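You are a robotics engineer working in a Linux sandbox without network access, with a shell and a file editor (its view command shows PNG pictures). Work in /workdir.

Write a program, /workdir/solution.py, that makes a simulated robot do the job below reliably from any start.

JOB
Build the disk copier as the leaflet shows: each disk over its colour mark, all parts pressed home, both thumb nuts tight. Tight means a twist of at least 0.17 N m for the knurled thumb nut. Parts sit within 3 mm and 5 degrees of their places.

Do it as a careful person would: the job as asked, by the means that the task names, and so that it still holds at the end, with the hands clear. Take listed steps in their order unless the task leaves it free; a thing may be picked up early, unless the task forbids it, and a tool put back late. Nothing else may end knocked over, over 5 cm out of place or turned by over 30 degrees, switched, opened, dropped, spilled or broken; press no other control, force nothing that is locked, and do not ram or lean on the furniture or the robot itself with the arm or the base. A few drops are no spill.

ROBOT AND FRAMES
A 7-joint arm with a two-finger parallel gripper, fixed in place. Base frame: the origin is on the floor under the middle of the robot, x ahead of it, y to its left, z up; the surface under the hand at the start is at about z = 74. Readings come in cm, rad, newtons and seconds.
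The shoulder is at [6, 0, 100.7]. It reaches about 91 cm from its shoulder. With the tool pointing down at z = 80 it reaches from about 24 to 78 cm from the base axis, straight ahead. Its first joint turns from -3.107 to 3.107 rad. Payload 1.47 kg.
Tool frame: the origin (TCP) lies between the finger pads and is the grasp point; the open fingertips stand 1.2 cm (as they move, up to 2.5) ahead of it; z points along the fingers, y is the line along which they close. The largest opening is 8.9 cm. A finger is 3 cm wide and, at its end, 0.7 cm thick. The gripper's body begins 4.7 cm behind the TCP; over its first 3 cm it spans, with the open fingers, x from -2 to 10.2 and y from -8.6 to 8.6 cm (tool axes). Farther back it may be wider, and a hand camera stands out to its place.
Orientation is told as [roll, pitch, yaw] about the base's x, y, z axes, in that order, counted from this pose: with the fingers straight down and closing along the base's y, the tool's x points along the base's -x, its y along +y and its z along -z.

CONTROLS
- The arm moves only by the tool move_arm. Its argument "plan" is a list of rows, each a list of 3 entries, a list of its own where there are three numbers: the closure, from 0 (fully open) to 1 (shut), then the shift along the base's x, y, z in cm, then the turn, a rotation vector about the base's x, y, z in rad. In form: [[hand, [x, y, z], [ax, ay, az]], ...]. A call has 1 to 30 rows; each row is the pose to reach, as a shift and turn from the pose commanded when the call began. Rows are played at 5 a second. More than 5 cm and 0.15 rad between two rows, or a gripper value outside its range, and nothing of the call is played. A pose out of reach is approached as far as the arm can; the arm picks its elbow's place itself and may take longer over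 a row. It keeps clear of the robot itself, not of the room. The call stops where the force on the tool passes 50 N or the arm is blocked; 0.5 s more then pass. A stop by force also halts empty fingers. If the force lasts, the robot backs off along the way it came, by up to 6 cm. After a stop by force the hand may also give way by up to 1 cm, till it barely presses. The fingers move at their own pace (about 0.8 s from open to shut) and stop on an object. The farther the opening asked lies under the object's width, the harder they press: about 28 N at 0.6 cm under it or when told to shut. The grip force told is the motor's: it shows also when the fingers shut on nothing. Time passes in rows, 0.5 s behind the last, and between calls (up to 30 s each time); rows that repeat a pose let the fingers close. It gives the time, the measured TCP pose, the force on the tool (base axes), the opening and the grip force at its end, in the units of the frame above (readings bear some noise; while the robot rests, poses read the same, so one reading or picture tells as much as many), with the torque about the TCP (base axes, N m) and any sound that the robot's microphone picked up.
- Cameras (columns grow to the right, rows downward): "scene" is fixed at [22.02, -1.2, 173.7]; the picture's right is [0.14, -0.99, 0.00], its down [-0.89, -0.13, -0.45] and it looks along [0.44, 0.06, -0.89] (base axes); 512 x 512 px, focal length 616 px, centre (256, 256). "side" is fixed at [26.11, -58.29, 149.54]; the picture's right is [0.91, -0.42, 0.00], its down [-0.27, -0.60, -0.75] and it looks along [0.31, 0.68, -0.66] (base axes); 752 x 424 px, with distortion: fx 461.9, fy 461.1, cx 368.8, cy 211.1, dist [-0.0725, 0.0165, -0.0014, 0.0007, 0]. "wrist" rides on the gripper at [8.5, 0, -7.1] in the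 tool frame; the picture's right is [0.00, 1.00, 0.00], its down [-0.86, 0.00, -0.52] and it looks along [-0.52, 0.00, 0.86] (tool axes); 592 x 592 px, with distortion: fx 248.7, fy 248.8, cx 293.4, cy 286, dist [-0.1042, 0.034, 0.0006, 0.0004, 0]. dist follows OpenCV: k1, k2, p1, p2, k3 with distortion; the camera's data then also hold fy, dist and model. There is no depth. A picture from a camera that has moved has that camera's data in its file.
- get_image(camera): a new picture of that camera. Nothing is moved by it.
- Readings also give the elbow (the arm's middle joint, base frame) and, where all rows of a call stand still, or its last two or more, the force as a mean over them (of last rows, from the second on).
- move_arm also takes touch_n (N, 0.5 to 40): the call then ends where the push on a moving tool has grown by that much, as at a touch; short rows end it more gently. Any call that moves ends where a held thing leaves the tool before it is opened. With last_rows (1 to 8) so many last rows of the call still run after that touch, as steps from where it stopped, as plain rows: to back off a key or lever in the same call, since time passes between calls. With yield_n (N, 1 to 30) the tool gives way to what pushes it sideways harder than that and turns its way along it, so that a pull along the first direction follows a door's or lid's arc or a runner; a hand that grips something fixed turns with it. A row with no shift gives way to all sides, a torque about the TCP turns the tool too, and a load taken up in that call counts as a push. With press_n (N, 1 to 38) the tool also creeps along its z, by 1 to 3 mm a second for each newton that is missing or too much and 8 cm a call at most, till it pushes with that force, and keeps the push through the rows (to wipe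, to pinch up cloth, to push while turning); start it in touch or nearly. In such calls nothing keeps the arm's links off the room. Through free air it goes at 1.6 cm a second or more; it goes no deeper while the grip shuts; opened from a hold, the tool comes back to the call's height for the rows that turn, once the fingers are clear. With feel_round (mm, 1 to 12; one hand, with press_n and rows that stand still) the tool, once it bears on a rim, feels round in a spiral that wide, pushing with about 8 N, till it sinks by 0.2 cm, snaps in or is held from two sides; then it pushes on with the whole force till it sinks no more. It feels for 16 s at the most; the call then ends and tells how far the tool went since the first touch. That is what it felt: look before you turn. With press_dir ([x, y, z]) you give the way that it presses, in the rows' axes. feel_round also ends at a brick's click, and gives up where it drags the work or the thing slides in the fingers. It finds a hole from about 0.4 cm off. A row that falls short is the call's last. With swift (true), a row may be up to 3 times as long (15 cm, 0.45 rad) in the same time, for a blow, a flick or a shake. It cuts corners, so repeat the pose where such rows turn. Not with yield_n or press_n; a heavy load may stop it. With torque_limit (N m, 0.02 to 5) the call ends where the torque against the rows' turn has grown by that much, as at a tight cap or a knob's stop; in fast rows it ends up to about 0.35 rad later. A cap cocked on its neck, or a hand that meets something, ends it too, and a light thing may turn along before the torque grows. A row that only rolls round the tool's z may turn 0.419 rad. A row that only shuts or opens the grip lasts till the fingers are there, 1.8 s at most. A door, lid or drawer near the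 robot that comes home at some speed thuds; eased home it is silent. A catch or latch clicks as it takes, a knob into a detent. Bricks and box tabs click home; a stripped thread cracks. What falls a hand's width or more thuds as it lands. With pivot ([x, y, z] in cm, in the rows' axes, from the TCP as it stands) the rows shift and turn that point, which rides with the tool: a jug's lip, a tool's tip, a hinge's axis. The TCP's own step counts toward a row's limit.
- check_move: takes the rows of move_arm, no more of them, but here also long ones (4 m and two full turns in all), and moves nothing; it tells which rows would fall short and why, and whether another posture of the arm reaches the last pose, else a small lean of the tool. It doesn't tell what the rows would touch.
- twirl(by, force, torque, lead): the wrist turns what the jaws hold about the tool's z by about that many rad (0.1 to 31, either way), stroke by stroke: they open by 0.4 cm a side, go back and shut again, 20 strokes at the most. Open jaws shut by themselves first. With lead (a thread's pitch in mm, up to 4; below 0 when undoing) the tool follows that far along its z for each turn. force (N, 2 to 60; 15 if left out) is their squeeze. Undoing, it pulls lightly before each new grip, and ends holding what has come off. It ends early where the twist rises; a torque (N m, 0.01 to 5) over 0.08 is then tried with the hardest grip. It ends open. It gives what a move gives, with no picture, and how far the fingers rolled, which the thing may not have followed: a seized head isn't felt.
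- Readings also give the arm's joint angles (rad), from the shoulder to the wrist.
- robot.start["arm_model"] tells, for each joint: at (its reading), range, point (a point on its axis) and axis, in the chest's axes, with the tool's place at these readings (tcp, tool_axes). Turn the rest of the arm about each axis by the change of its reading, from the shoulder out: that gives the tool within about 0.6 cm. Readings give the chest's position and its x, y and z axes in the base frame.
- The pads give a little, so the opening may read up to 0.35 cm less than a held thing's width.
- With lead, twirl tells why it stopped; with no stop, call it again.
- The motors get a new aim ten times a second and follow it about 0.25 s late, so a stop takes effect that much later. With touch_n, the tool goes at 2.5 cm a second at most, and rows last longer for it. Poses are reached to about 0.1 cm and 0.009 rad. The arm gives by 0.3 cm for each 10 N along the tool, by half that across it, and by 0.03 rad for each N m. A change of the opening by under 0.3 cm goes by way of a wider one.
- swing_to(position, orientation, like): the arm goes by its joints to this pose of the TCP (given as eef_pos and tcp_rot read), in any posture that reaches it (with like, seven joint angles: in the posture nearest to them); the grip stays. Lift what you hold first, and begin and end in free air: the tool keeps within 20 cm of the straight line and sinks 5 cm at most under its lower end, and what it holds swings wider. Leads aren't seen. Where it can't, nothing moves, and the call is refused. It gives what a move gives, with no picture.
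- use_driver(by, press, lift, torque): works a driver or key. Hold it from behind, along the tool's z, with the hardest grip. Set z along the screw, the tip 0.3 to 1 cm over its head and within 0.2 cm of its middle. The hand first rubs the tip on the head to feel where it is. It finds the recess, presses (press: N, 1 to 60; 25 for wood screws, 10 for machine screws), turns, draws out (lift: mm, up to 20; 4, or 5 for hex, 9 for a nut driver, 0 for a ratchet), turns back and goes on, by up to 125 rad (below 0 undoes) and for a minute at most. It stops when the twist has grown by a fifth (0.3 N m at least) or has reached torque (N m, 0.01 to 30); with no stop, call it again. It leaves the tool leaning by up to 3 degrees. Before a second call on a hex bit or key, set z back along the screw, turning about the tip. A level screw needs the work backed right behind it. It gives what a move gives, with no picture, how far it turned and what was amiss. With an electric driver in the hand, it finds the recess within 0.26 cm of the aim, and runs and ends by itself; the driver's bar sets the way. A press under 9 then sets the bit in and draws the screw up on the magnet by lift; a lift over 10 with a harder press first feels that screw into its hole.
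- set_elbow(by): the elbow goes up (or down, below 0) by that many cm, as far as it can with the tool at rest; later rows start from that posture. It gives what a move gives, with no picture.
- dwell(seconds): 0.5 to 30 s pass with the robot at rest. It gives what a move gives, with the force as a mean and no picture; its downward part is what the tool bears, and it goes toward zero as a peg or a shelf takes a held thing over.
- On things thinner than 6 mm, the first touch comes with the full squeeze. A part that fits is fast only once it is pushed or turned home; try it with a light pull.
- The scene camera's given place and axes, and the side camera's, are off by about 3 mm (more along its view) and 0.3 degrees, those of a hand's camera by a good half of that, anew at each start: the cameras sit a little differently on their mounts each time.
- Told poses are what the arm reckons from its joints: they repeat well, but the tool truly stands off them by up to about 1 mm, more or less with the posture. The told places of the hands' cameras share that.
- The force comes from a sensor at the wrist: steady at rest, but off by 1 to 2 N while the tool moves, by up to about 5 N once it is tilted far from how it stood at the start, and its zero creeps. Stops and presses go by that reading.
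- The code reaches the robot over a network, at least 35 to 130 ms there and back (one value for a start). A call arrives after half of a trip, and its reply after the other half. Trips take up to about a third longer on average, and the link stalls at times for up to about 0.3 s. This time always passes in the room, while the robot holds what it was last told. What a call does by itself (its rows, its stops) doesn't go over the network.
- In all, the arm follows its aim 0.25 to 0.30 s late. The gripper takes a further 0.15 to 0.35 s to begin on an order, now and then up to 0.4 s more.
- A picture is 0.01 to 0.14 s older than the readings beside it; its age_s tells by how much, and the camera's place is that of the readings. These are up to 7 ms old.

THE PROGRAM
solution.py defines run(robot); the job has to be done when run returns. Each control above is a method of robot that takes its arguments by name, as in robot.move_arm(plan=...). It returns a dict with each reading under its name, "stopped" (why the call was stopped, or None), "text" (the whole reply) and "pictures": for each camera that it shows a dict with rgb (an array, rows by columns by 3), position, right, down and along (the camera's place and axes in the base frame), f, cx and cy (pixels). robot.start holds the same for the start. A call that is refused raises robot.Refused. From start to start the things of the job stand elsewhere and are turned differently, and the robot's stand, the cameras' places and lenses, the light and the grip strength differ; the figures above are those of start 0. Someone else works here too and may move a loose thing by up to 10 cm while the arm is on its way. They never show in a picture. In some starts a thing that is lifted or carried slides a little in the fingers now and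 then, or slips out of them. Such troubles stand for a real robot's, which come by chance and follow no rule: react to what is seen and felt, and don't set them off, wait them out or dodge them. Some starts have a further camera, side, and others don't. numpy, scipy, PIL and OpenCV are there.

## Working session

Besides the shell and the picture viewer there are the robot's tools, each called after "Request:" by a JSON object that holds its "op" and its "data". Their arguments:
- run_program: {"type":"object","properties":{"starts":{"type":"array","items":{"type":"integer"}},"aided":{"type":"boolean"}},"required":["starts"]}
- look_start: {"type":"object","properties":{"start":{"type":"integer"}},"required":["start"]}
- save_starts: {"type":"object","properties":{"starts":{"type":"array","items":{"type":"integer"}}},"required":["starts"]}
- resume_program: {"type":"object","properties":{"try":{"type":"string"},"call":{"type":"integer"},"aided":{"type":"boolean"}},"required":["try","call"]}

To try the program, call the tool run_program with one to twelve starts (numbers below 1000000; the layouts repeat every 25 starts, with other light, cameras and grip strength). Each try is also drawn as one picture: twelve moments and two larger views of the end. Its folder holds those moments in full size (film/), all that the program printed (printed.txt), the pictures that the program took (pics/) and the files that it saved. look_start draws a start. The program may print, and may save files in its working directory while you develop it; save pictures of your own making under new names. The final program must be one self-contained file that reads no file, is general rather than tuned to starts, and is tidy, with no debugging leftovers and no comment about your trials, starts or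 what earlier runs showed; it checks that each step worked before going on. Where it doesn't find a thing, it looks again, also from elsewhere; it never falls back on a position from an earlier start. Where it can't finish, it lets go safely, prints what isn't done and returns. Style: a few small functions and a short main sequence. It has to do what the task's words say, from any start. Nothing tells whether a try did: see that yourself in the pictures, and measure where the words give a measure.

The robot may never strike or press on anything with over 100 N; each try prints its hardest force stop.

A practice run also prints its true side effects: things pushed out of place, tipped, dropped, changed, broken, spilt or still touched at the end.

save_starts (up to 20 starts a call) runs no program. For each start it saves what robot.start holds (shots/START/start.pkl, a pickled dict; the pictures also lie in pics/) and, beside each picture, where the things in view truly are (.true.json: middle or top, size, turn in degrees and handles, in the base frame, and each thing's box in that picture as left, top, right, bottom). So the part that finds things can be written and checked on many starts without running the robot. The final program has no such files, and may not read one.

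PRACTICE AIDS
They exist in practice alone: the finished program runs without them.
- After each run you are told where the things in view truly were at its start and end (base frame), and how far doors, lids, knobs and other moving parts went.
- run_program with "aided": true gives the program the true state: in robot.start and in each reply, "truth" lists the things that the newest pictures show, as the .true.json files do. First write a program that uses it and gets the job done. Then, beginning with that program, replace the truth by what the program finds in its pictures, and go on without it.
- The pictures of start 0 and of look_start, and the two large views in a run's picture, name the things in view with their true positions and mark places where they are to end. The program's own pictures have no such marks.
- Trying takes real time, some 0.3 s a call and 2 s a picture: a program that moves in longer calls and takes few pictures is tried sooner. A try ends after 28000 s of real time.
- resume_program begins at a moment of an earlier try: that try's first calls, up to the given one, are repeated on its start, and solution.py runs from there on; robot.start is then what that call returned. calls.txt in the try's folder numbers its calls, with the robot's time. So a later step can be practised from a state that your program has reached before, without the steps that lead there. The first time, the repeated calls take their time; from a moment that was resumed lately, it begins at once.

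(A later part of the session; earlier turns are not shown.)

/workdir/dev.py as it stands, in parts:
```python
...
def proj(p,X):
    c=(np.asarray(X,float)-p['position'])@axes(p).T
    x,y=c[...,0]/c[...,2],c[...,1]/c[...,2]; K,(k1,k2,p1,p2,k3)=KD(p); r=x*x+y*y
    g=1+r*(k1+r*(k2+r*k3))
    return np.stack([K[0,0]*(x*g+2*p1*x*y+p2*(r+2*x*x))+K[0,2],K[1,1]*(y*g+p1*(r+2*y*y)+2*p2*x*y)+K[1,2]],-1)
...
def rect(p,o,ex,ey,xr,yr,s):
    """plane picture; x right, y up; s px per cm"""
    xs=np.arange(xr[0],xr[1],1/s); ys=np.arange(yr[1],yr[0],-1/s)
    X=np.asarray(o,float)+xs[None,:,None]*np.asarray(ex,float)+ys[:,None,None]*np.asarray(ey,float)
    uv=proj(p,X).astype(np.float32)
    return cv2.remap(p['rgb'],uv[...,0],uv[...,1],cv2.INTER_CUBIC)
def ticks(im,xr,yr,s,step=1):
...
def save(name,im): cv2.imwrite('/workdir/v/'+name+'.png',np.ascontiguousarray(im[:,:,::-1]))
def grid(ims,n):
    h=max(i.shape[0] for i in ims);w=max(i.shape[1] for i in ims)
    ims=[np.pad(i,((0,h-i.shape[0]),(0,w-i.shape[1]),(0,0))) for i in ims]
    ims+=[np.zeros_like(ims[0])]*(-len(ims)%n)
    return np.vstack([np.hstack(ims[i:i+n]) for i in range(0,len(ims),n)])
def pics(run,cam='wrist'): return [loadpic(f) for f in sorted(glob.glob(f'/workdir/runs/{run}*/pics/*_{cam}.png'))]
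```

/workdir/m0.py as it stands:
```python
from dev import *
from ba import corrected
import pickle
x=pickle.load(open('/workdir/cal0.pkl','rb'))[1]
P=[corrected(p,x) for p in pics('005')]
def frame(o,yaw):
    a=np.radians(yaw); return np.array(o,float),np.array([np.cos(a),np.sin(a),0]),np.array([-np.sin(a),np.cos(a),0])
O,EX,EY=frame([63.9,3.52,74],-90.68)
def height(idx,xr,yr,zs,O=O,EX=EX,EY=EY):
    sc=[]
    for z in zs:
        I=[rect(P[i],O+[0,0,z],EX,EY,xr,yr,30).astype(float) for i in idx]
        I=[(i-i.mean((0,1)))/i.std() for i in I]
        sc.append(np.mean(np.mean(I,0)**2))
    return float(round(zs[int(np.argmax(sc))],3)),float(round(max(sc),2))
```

View /workdir/v/a.png

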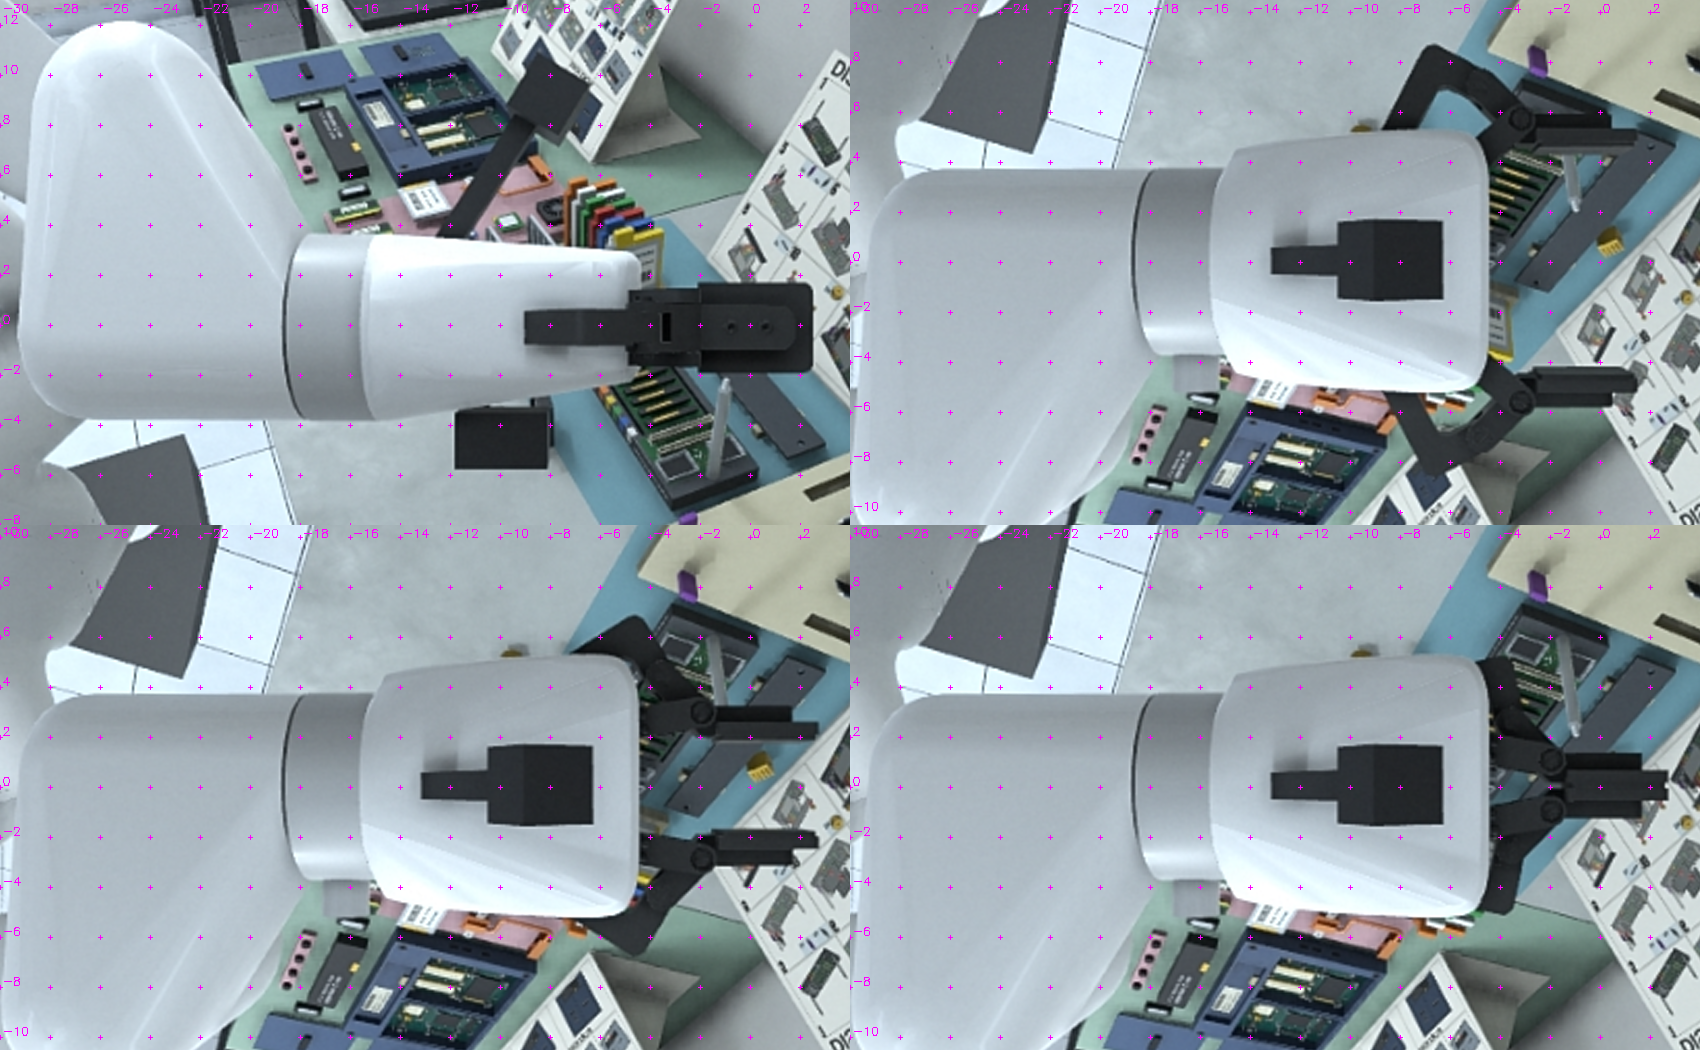

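```bash
cd /workdir
python3 -c "
from m0 import *
o,ex,ey=frame([61.1,26.7,74],-88)
print('rack top',height([15,16,17,19,20],(-8,8),(-14.5,-13),np.arange(0,3,.02),o,ex,ey))
print('wall top',height([15,16,17,18,19,20],(-4,4),(-.6,.8),np.arange(8,10,.02),o,ex,ey))
o2,ex2,ey2=frame([74.4,-19,74],-89)
print('tray',height([6,10,11,12,24],(-6,-3.5),(-4,4),np.arange(0,3,.02),o2,ex2,ey2))
o3,ex3,ey3=frame([74.8,4,74],-90)
print('bar',height([8,9,10,13,23],(11,13),(-1,1),np.arange(0,3,.02),o3,ex3,ey3))
def comp(ix,o,ex,ey,xr,yr,s,st=1): return ticks(np.median([rect(P[i],o,ex,ey,xr,yr,s) for i in ix],0).astype(np.uint8),xr,yr,s,st)
Z=np.array([0,0,1.])
a=comp([17,18,15],o+1.8*Z,ex,ey,(-10,10),(-16,15),28,2)
b=comp([24,6,12],o2+1.8*Z,ex2,ey2,(-10,10),(-24,7),28,2)
c=comp([8,9,13],o3+1.8*Z,ey3,-ex3,(-5,5),(-15,16),28,2)
d=comp([15,17,18],o+9.2*Z,ex,ey,(-7,7),(-16,15),28,2)
save('a',np.hstack([a,b,c,d]))
"
```

```text
rack top (0.86, 0.39)
wall top (8.0, nan)
tray (1.74, 0.43)
bar (0.0, nan)/workdir/m0.py:13: RuntimeWarning: invalid value encountered in divide
  I=[(i-i.mean((0,1)))/i.std() for i in I]
```

View /workdir/v/a.png

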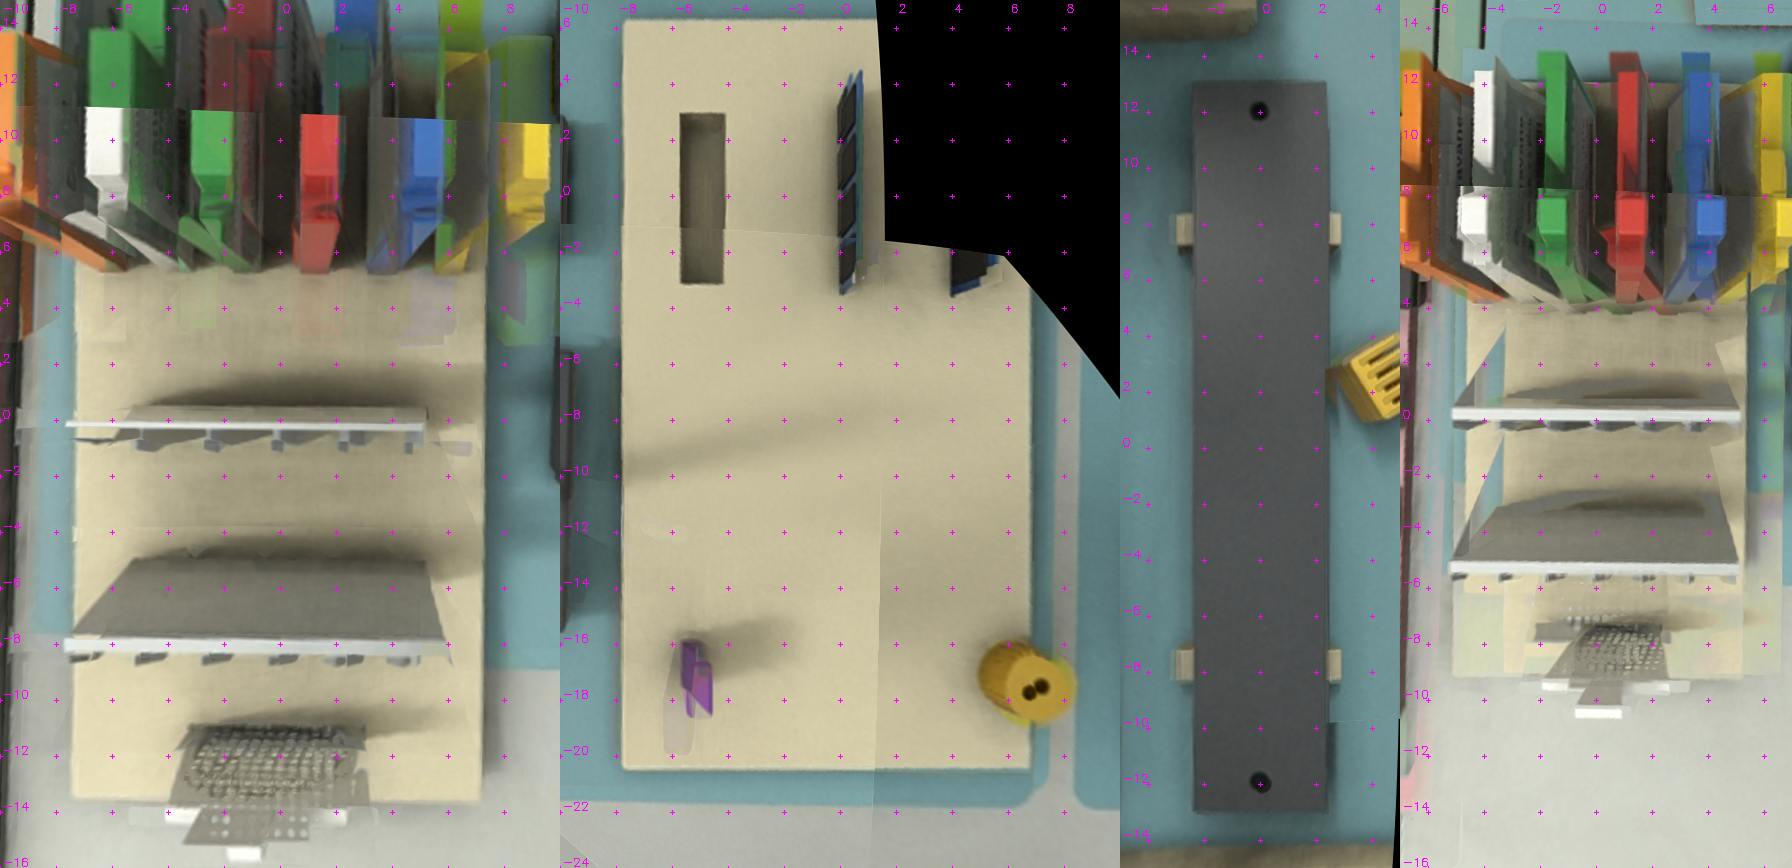

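```bash
cd /workdir; python3 -c "
from m0 import *
Z=np.array([0,0,1.])
def face(i,c,yaw,off,xr,yr,s=55):
    o,ex,ey=frame([c[0],c[1],c[2]],yaw)
    return ticks(rect(P[i],o+ex*off,ey,Z,xr,yr,s),xr,yr,s)
a=face(13,[70.1,21,74.4],-88,0.5,(-4.2,4.2),(0,12.2))
b=face(27,[55.6,26.6,74.4],-178,0.4,(-5.8,5.8),(0,12.2))
c=face(28,[49.9,26.4,74.4],-178,0.25,(-3.8,3.8),(0,9))
d=face(12,[74.4,-23,74.8],-89,-.06,(-4,4),(0,4))
e=face(23,[74.4,-19,74.8],-89,-.06,(-4,4),(0,4))
f=face(23,[57.8,-13.9,75],-89,-.4,(-2,2),(0,5))
g=face(5,[49.9,26.4,74.4],-178,-0.25,(-3.8,3.8),(0,9))
h=face(18,[49.9,26.4,74.4],-178,-0.25,(-3.8,3.8),(0,9))
k=face(28,[51.7,6.5,74],169,0.75,(-3.8,3.8),(-.5,7))
save('a',grid([np.hstack([a,b,grid([c,f[:170]*0],1)[:a.shape[0]]]),grid([e,f,h],3)],1))
"
```

```text
(no output)
```

View /workdir/v/a.png

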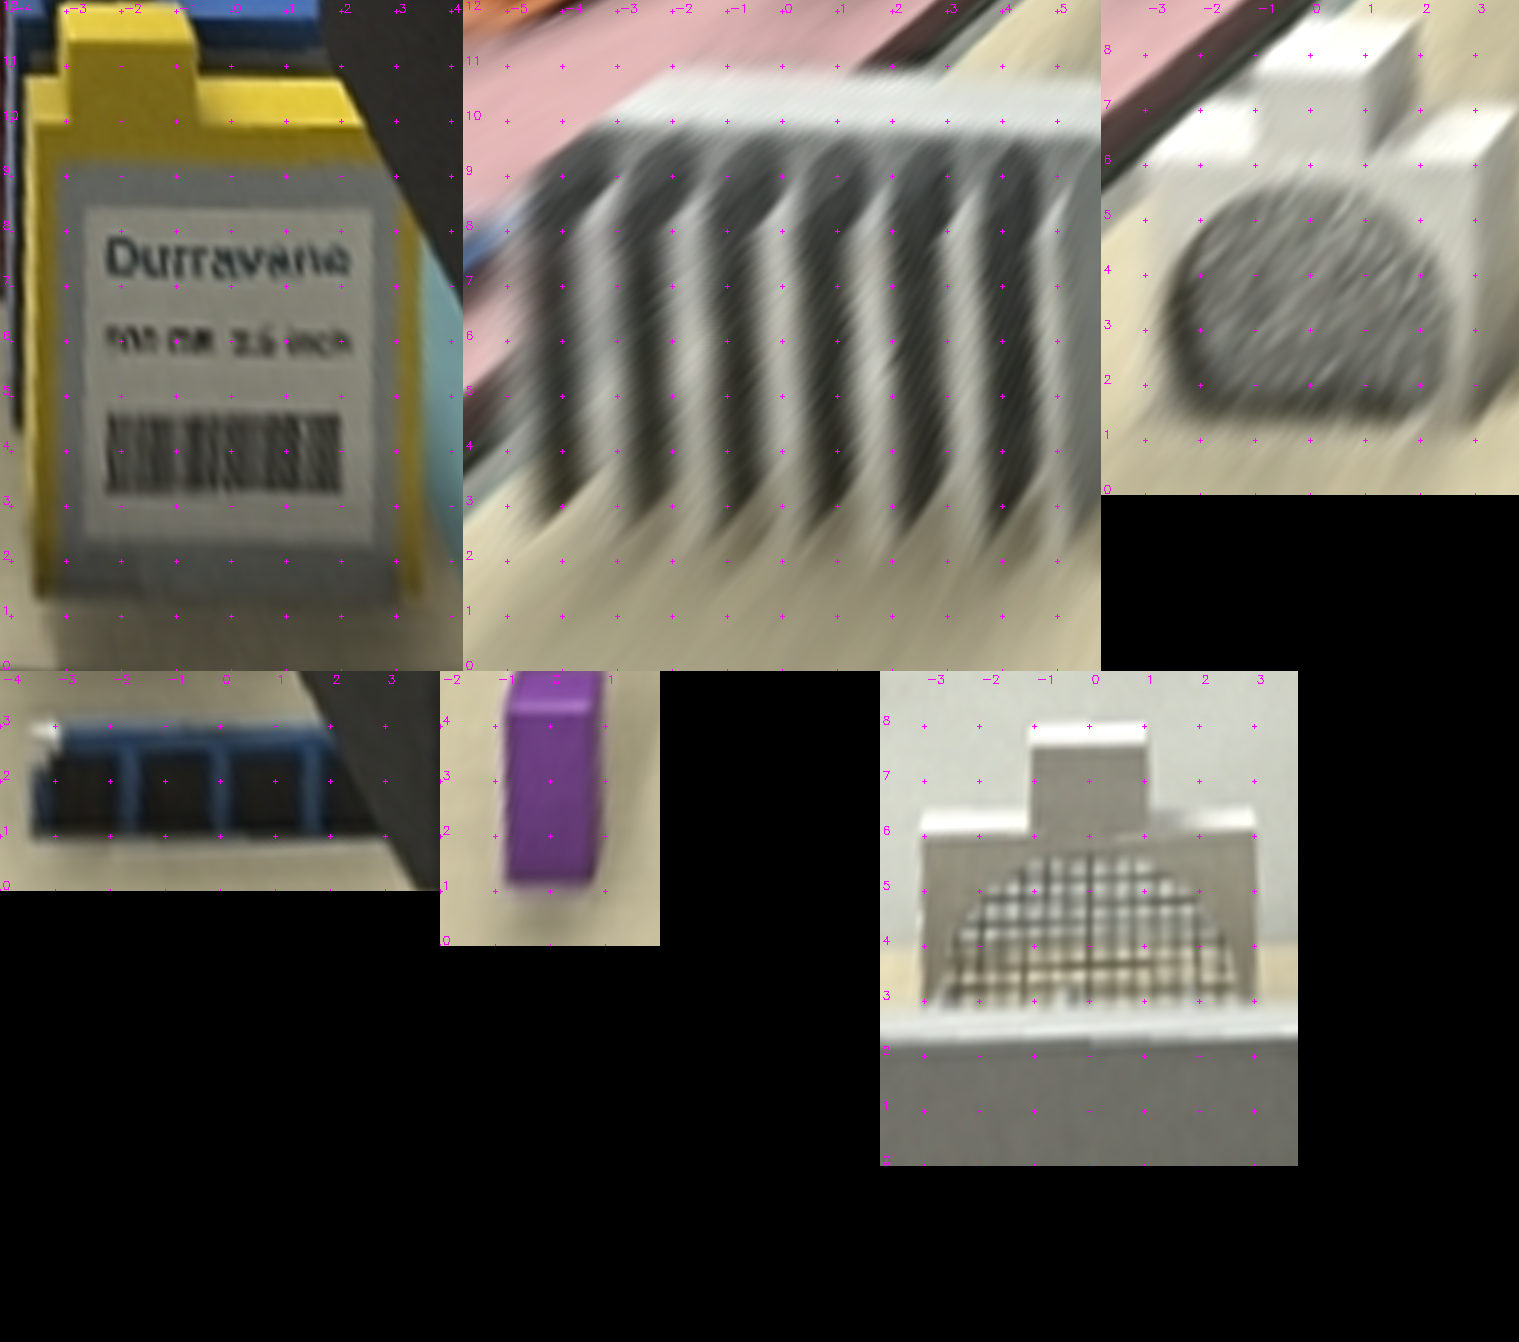

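```bash
cd /workdir
mkdir -p src; cat > src/10_geometry.py <<'E'
"""Builds the disk copier: finds the parts, fits them in the leaflet's order, tightens the nuts.

Lengths are in cm, angles in rad. A pose is a 4 x 4 matrix; a part's frame has its origin in the
middle of its underside and the axes of the copier's base when the part is fitted.
"""
import itertools
from collections import namedtuple

import cv2
import numpy as np
from scipy import ndimage
from scipy.spatial.transform import Rotation

PI = np.pi
X, Y, Z = np.eye(3)
DOWN = np.diag([-1.0, 1.0, -1.0, 1.0])


class Trouble(Exception):
    """A step did not work."""


# ---------------------------------------------------------------- geometry

def shift(*offset):
    pose = np.eye(4)
    pose[:3, 3] = np.hstack(offset)
    return pose


def turn(vector):
    pose = np.eye(4)
    pose[:3, :3] = Rotation.from_rotvec(vector).as_matrix()
    return pose


def flat(x, y, z, yaw):
    return shift(x, y, z) @ turn(yaw * Z)


def inverse(pose):
    return np.linalg.inv(pose)


def apply(pose, points):
    return np.asarray(points) @ pose[:3, :3].T + pose[:3, 3]


def unit(vectors):
    return vectors / (np.linalg.norm(vectors, axis=-1, keepdims=True) + 1e-12)


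def rotation_between(a, b):
    return Rotation.from_matrix(b[..., :3, :3] @ np.swapaxes(a[..., :3, :3], -1, -2)).as_rotvec()


def heading(vector):
    return np.arctan2(vector[..., 1], vector[..., 0])


def wrap(angle):
    return (angle + PI) % (2 * PI) - PI


class Boxes(namedtuple("Boxes", "poses halves")):
    """A solid made of boxes."""

    def at(self, pose):
        return Boxes(pose @ self.poses, self.halves)

    def corners(self):
        signs = np.array(list(itertools.product((-1, 1), repeat=3)))
        local = signs * self.halves[:, None]
        return (local @ self.poses[:, :3, :3].swapaxes(1, 2) + self.poses[:, None, :3, 3]).reshape(-1, 3)


def union(solids):
    solids = list(solids)
    return Boxes(np.concatenate([s.poses for s in solids]), np.concatenate([s.halves for s in solids]))


def box(x, y, z):
    """The box that spans three ranges; a single number stands for the range from minus it to it."""
    spans = np.array([(-r, r) if np.isscalar(r) else sorted(r) for r in (x, y, z)], float)
    return Boxes(shift(spans.mean(1))[None], np.diff(spans).T / 2)


def cylinder(radius, z, x=0.0, y=0.0):
    slat = box(radius * np.cos(PI / 8), radius * np.sin(PI / 8), z)
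    return union(slat.at(flat(x, y, 0, k * PI / 4)) for k in range(4))


def gap(poses, halves, others, reach=1.5):
    """For each of n placings of a solid, given as (n, m, 4, 4) poses, its distance from others."""
    offset = poses[:, :, None, :3, 3] - others.poses[:, :3, 3]
    local = np.einsum("nmoi,oij->nmoj", offset, others.poses[:, :3, :3])
    outside = np.linalg.norm(np.maximum(abs(local) - others.halves, 0), axis=-1)
    n, m, o = np.nonzero(outside < np.linalg.norm(halves, axis=1)[:, None] + reach)
    a, b = poses[n, m, :3, :3].swapaxes(1, 2), others.poses[o, :3, :3].swapaxes(1, 2)
    axes = np.concatenate([a, b, unit(np.cross(a[:, :, None], b[:, None]).reshape(-1, 9, 3))], axis=1)
    apart = (abs(axes @ offset[n, m, o, :, None]) - abs(axes @ a.swapaxes(1, 2)) @ halves[m, :, None]
             - abs(axes @ b.swapaxes(1, 2)) @ others.halves[o, :, None])
    result = np.full(len(poses), reach)
    np.minimum.at(result, n, apart[..., 0].max(axis=1, initial=-99))
    return result


def ray_hits(origins, steps, solids, shrink=0.0):
    """The share of each step at which it enters the first of the solids; inf where it meets none."""
    axes = solids.poses[:, :3, :3]
    start = np.einsum("...oi,oij->...oj", np.asarray(origins)[..., None, :] - solids.poses[:, :3, 3], axes)
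    step = np.einsum("...i,oij->...oj", steps, axes) + 1e-12
    halves = np.maximum(solids.halves - shrink, 0)
    near, far = (-np.sign(step) * halves - start) / step, (np.sign(step) * halves - start) / step
    enter, leave = near.max(-1), far.min(-1)
    return np.where((enter < leave) & (enter > 0), enter, np.inf).min(-1)


def outline(solid):
    """The edges of a solid's boxes, as pairs of points."""
    pairs = [(i, i | bit) for i in range(8) for bit in (1, 2, 4) if not i & bit]
    edges = solid.corners().reshape(-1, 8, 3)[:, pairs].reshape(-1, 2, 3)
    edges = np.unique(edges.round(4), axis=0)
    return edges[np.linalg.norm(edges[:, 1] - edges[:, 0], axis=1) > 1e-3]


def ring(radius, x, y, z, count=12):
    angles = np.linspace(0, 2 * PI, count + 1)
    radius = radius / np.cos(PI / count)
    points = np.c_[x + radius * np.cos(angles), y + radius * np.sin(angles), np.full(count + 1, z)]
    return np.stack([points[:-1], points[1:]], axis=1)


E
cat > src/30_vision.py <<'E'
# ---------------------------------------------------------------- pictures

class View:
    """A picture with its camera; hand is the solid that hides part of it."""

    def __init__(self, picture, hand=None):
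        u, _, vt = np.linalg.svd(np.array([picture[k] for k in ("right", "down", "along")]).T)
        self.told = shift(picture["position"])
        self.told[:3, :3] = u @ vt
        self.pose, self.hand = self.told, hand
        self.focal = np.array([picture["f"], picture.get("fy", picture["f"])])
        self.centre = np.array([picture["cx"], picture["cy"]]) - 0.5
        self.dist = picture.get("dist", np.zeros(5))
        self.rgb = np.asarray(picture["rgb"], np.float32)
        self.eye = self.pose[:3, 3]

    def correct(self, mount):
        self.pose = self.told @ mount
        self.eye = self.pose[:3, 3]
        return self

    def project(self, points):
        local = (points - self.eye) @ self.pose[:3, :3]
        depth = np.maximum(local[..., 2], 1e-3)
        x, y = local[..., 0] / depth, local[..., 1] / depth
        k1, k2, p1, p2, k3 = self.dist
        r = x * x + y * y
        bend = 1 + r * (k1 + r * (k2 + r * k3))
        bent = [x * bend + 2 * p1 * x * y + p2 * (r + 2 * x * x), y * bend + p1 * (r + 2 * y * y) + 2 * p2 * x * y]
        return np.clip(np.stack(bent, -1) * self.focal + self.centre, -1e4, 1e4)

    def frames(self, points, border=3):
        pixels = self.project(points)
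        return ((pixels > border) & (pixels < np.array(self.rgb.shape[1::-1]) - 1 - border)).all(-1)

    def shows(self, points, solids):
        solids = solids if self.hand is None else union([solids, self.hand])
        seen = self.frames(points)
        seen[seen] = ray_hits(self.eye, points[seen] - self.eye, solids, 0.01) > 0.999
        return seen


def sample(image, pixels):
    grid = pixels.reshape(len(pixels), -1, 2).astype(np.float32)
    values = cv2.remap(image, grid, None, cv2.INTER_LINEAR, borderMode=cv2.BORDER_REPLICATE)
    return values.reshape(pixels.shape[:-1] + image.shape[2:])


def edge_points(edges, spacing):
    """Points along the edges, and the edges' directions there."""
    along = edges[:, 1] - edges[:, 0]
    counts = np.maximum(1, np.round(np.linalg.norm(along, axis=1) / spacing)).astype(int)
    which = np.repeat(np.arange(len(edges)), counts)
    share = np.concatenate([(np.arange(c) + 0.5) / c for c in counts])
    return edges[which, 0] + along[which] * share[:, None], unit(along[which])


STEP = 0.5      # px between the samples of an edge profile


def edge_profiles(view, points, tangents, width):
    """How strong an edge the picture has beside each point, from 0 to 1, and the way across it."""
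    pixels = view.project(points)
    along = unit(view.project(points + 0.01 * tangents) - pixels)
    across = along[:, ::-1] * (1, -1)
    offsets = np.arange(-width - 1, width + 2) * STEP
    line = pixels[:, None] + offsets[:, None] * across[:, None]
    colours = sum(sample(view.rgb, line + k * along[:, None]) for k in (-1, 0, 1)) / 3
    level = (colours[:, 2:] + colours[:, :-2]).mean(-1) / 2
    return np.linalg.norm(colours[:, 2:] - colours[:, :-2], axis=-1) / (level + 40), across


E
cat > fitb.py <<'E'
import sys; exec(open('src/10_geometry.py').read()); exec(open('src/30_vision.py').read())
import dev, pickle
from scipy.optimize import least_squares
V=[View(p) for p in dev.pics('005')]
for v in V: pass
def peaks(E,w):
    # nearest strong local maximum, subpixel
    k=np.arange(-w,w+1); s=E*np.exp(-(k*STEP/2.0)**2/2); m=np.zeros_like(E,bool); m[:,1:-1]=(E[:,1:-1]>=E[:,2:])&(E[:,1:-1]>=E[:,:-2]); s=np.where(m,s,0)
    i=np.clip(s.argmax(1),1,2*w-1); r=np.arange(len(E)); a,b,c=E[r,i-1],E[r,i],E[r,i+1]
    return (k[i]+np.clip((a-c)/(2*(a-2*b+c)-1e-9),-1,1))*STEP, s.max(1)
def build(q):
    top=q['top']; L=[]
    for k in range(6):
        x=q['m0']+q['mp']*k; L.append(box((x-q['mw'],x+q['mw']),(q['my0'],q['my1']),(q['mz'],q['mz'])))
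        x=q['g0']+q['mp']*k; L.append(box((x-q['gw'],x+q['gw']),(q['gy0'],q['gy1']),(q['gz'],q['gz'])))
    for s in (-1,1): L.append(box((q['sx0'],q['sx1']),(s*q['sy']-q['sw'],s*q['sy']+q['sw']),(top,top)))
    L.append(box(q['L'],q['W'],(q['oz'],q['oz'])))
    for n in ('sink','power','fan','filt','stick','mem1','mem2'):
        L.append(box((q[n+'x']-q[n+'a'],q[n+'x']+q[n+'a']),(q[n+'y']-q[n+'b'],q[n+'y']+q[n+'b']),(q[n+'z'],)*2))
    E=[]
    for b in L:
        c=b.corners()[[0,2,6,4]]; E+=[(c[i],c[(i+1)%4]) for i in range(4)]
    return np.array(E)
q=dict(top=2.4,m0=-5.04,mp=1.7,mw=.52,my0=-5.1,my1=-4.33,mz=2.42,g0=-5.04,gw=.12,gy0=-2.25,gy1=.8,gz=3.04,sx0=-6.0,sx1=4.45,sy=3.77,sw=.22,L=12.93,W=4.93,oz=2.38,
 sinkx=9.8,sinky=2.8,sinka=1.5,sinkb=1.5,sinkz=2.95,powerx=9.8,powery=-2.8,powera=1.4,powerb=1.8,powerz=2.95,fanx=-7.7,fany=0,fana=1.1,fanb=3.35,fanz=3.6,filtx=-10.1,filty=0,filta=.6,filtb=3.45,filtz=3.7,
 stickx=-11.7,sticky=-3.6,sticka=.55,stickb=.9,stickz=3.3,mem1x=5.6,mem1y=0,mem1a=.42,mem1b=3.7,mem1z=3.04,mem2x=7.5,mem2y=0,mem2a=.42,mem2b=3.7,mem2z=3.04)
K=list(q); x=np.r_[[q[k] for k in K],63.9,3.52,74,np.radians(-90.68),0.04,-0.05,-0.23,0,0,0.002]; x0=x.copy()
ix=[1,2,3,4,5,6,7,8,9,10,11,12,13,14,21,22,23]
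E0=build(q); cnt=np.maximum(2,np.round(np.linalg.norm(E0[:,1]-E0[:,0],axis=1)/.3)).astype(int); wh=np.repeat(np.arange(len(E0)),cnt); sh=np.concatenate([(np.arange(c)+1)/(c+1) for c in cnt])
def pts(x):
    E=build(dict(zip(K,x))); T=flat(*x[-10:-6]); m=shift(x[-6:-3])@turn(x[-3:])
    for i in ix: V[i].correct(m)
    return apply(T,E[wh,0]+(E[wh,1]-E[wh,0])*sh[:,None]), unit(E[wh,1]-E[wh,0])@T[:3,:3].T
for it in range(5):
    p,t=pts(x); obs=[]
    S=union([cylinder(.7,(0,15),s*12,0) for s in (-1,1)]).at(flat(*x[-10:-6]))
    for i in ix:
        v=V[i]; ok=v.shows(p,S)&(v.project(p)[:,1]<325)
        if not ok.any(): continue
        E,n=edge_profiles(v,p[ok],t[ok],8); d,s=peaks(E,8); g=s>0.08
        obs.append((v,np.nonzero(ok)[0][g],(v.project(p[ok])+n*d[:,None])[g],n[g]))
    def f(x):
        p,_=pts(x); return np.concatenate([((v.project(p[k])-u)*n).sum(1) for v,k,u,n in obs]+[(x-x0)*np.where(np.arange(len(x))==0,100,1)])
    r=least_squares(f,x,loss='soft_l1',f_scale=.3,max_nfev=6); x=r.x
print(np.median(abs(r.fun)),len(r.fun)); print({k:round(float(v),2) for k,v in zip(K,x)}); print(x[-10:].round(4),np.degrees(x[-7]))
pickle.dump(x[-10:],open('b0.pkl','wb'))
E
time python3 fitb.py
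```

```text
0.6660046130306215 13346
{'top': 2.4, 'm0': -5.04, 'mp': 1.7, 'mw': 0.52, 'my0': -5.1, 'my1': -4.33, 'mz': 2.42, 'g0': -5.04, 'gw': 0.12, 'gy0': -2.25, 'gy1': 0.8, 'gz': 3.04, 'sx0': -6.0, 'sx1': 4.45, 'sy': 3.77, 'sw': 0.22, 'L': 12.93, 'W': 4.93, 'oz': 2.38, 'sinkx': 9.8, 'sinky': 2.8, 'sinka': 1.5, 'sinkb': 1.5, 'sinkz': 2.95, 'powerx': 9.8, 'powery': -2.8, 'powera': 1.4, 'powerb': 1.8, 'powerz': 2.95, 'fanx': -7.7, 'fany': 0.0, 'fana': 1.1, 'fanb': 3.35, 'fanz': 3.6, 'filtx': -10.1, 'filty': 0.0, 'filta': 0.6, 'filtb': 3.45, 'filtz': 3.7, 'stickx': -11.7, 'sticky': -3.6, 'sticka': 0.55, 'stickb': 0.9, 'stickz': 3.3, 'mem1x': 5.6, 'mem1y': 0.0, 'mem1a': 0.42, 'mem1b': 3.7, 'mem1z': 3.04, 'mem2x': 7.5, 'mem2y': 0.0, 'mem2a': 0.42, 'mem2b': 3.7, 'mem2z': 3.04}
[63.9    3.52  74.    -1.583  0.04  -0.05  -0.23   0.     0.     0.002] -90.68
real	0m3.502s
user	0m4.264s
sys	0m0.355s
```

```bash
cd /workdir; python3 - <<'E'
s=open('fitb.py').read()
s=s.replace("    r=least_squares(f,x,loss='soft_l1',f_scale=.3,max_nfev=6); x=r.x\n","""    r=f(x); J=np.array([(f(x+1e-5*e)-r)/1e-5 for e in np.eye(len(x))]).T; d=np.zeros(len(x))
    for _ in range(15):
        w=1/(1+((r+J@d)/.5)**2); w[-len(x):]=1; d=-np.linalg.solve(J.T@(w[:,None]*J),J.T@(w*r))
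    x=x+d
""").replace('r.fun','r')
s+='''
p,t=pts(x); out=[]
for i in (5,11):
    im=cv2.resize(V[i].rgb.astype(np.uint8),None,fx=4,fy=4,interpolation=cv2.INTER_CUBIC); u=((V[i].project(p)+.5)*4-.5).round().astype(int)
    for a in u: cv2.circle(im,tuple(a.tolist()),1,(255,0,0),-1)
    c=im[max(0,u[:,1].min()-20):u[:,1].max()+20,u[:,0].min()-20:u[:,0].max()+20]; out.append(c if i==5 else np.rot90(c))
dev.save('a',dev.grid(out,1))
'''
open('fitb.py','w').write(s)
E
python3 fitb.py
```

```text
0.3052089065222221 13667
{'top': 2.4, 'm0': -5.06, 'mp': 1.71, 'mw': 0.52, 'my0': -5.07, 'my1': -4.3, 'mz': 2.36, 'g0': -5.06, 'gw': 0.13, 'gy0': -2.24, 'gy1': 0.82, 'gz': 2.92, 'sx0': -5.99, 'sx1': 4.45, 'sy': 3.77, 'sw': 0.2, 'L': 12.94, 'W': 4.96, 'oz': 2.33, 'sinkx': 9.81, 'sinky': 2.8, 'sinka': 1.49, 'sinkb': 1.51, 'sinkz': 2.98, 'powerx': 9.81, 'powery': -2.81, 'powera': 1.41, 'powerb': 1.81, 'powerz': 2.95, 'fanx': -7.57, 'fany': -0.0, 'fana': 0.98, 'fanb': 3.32, 'fanz': 3.52, 'filtx': -9.99, 'filty': -0.01, 'filta': 0.47, 'filtb': 3.45, 'filtz': 3.64, 'stickx': -11.53, 'sticky': -3.43, 'sticka': 0.46, 'stickb': 0.9, 'stickz': 3.17, 'mem1x': 5.6, 'mem1y': -0.0, 'mem1a': 0.38, 'mem1b': 3.7, 'mem1z': 3.07, 'mem2x': 7.51, 'mem2y': -0.01, 'mem2a': 0.38, 'mem2b': 3.71, 'mem2z': 3.08}
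[63.872  3.52  76.008 -1.581  0.034  0.98  -1.927  0.003  0.001  0.002] -90.59436178605509
```

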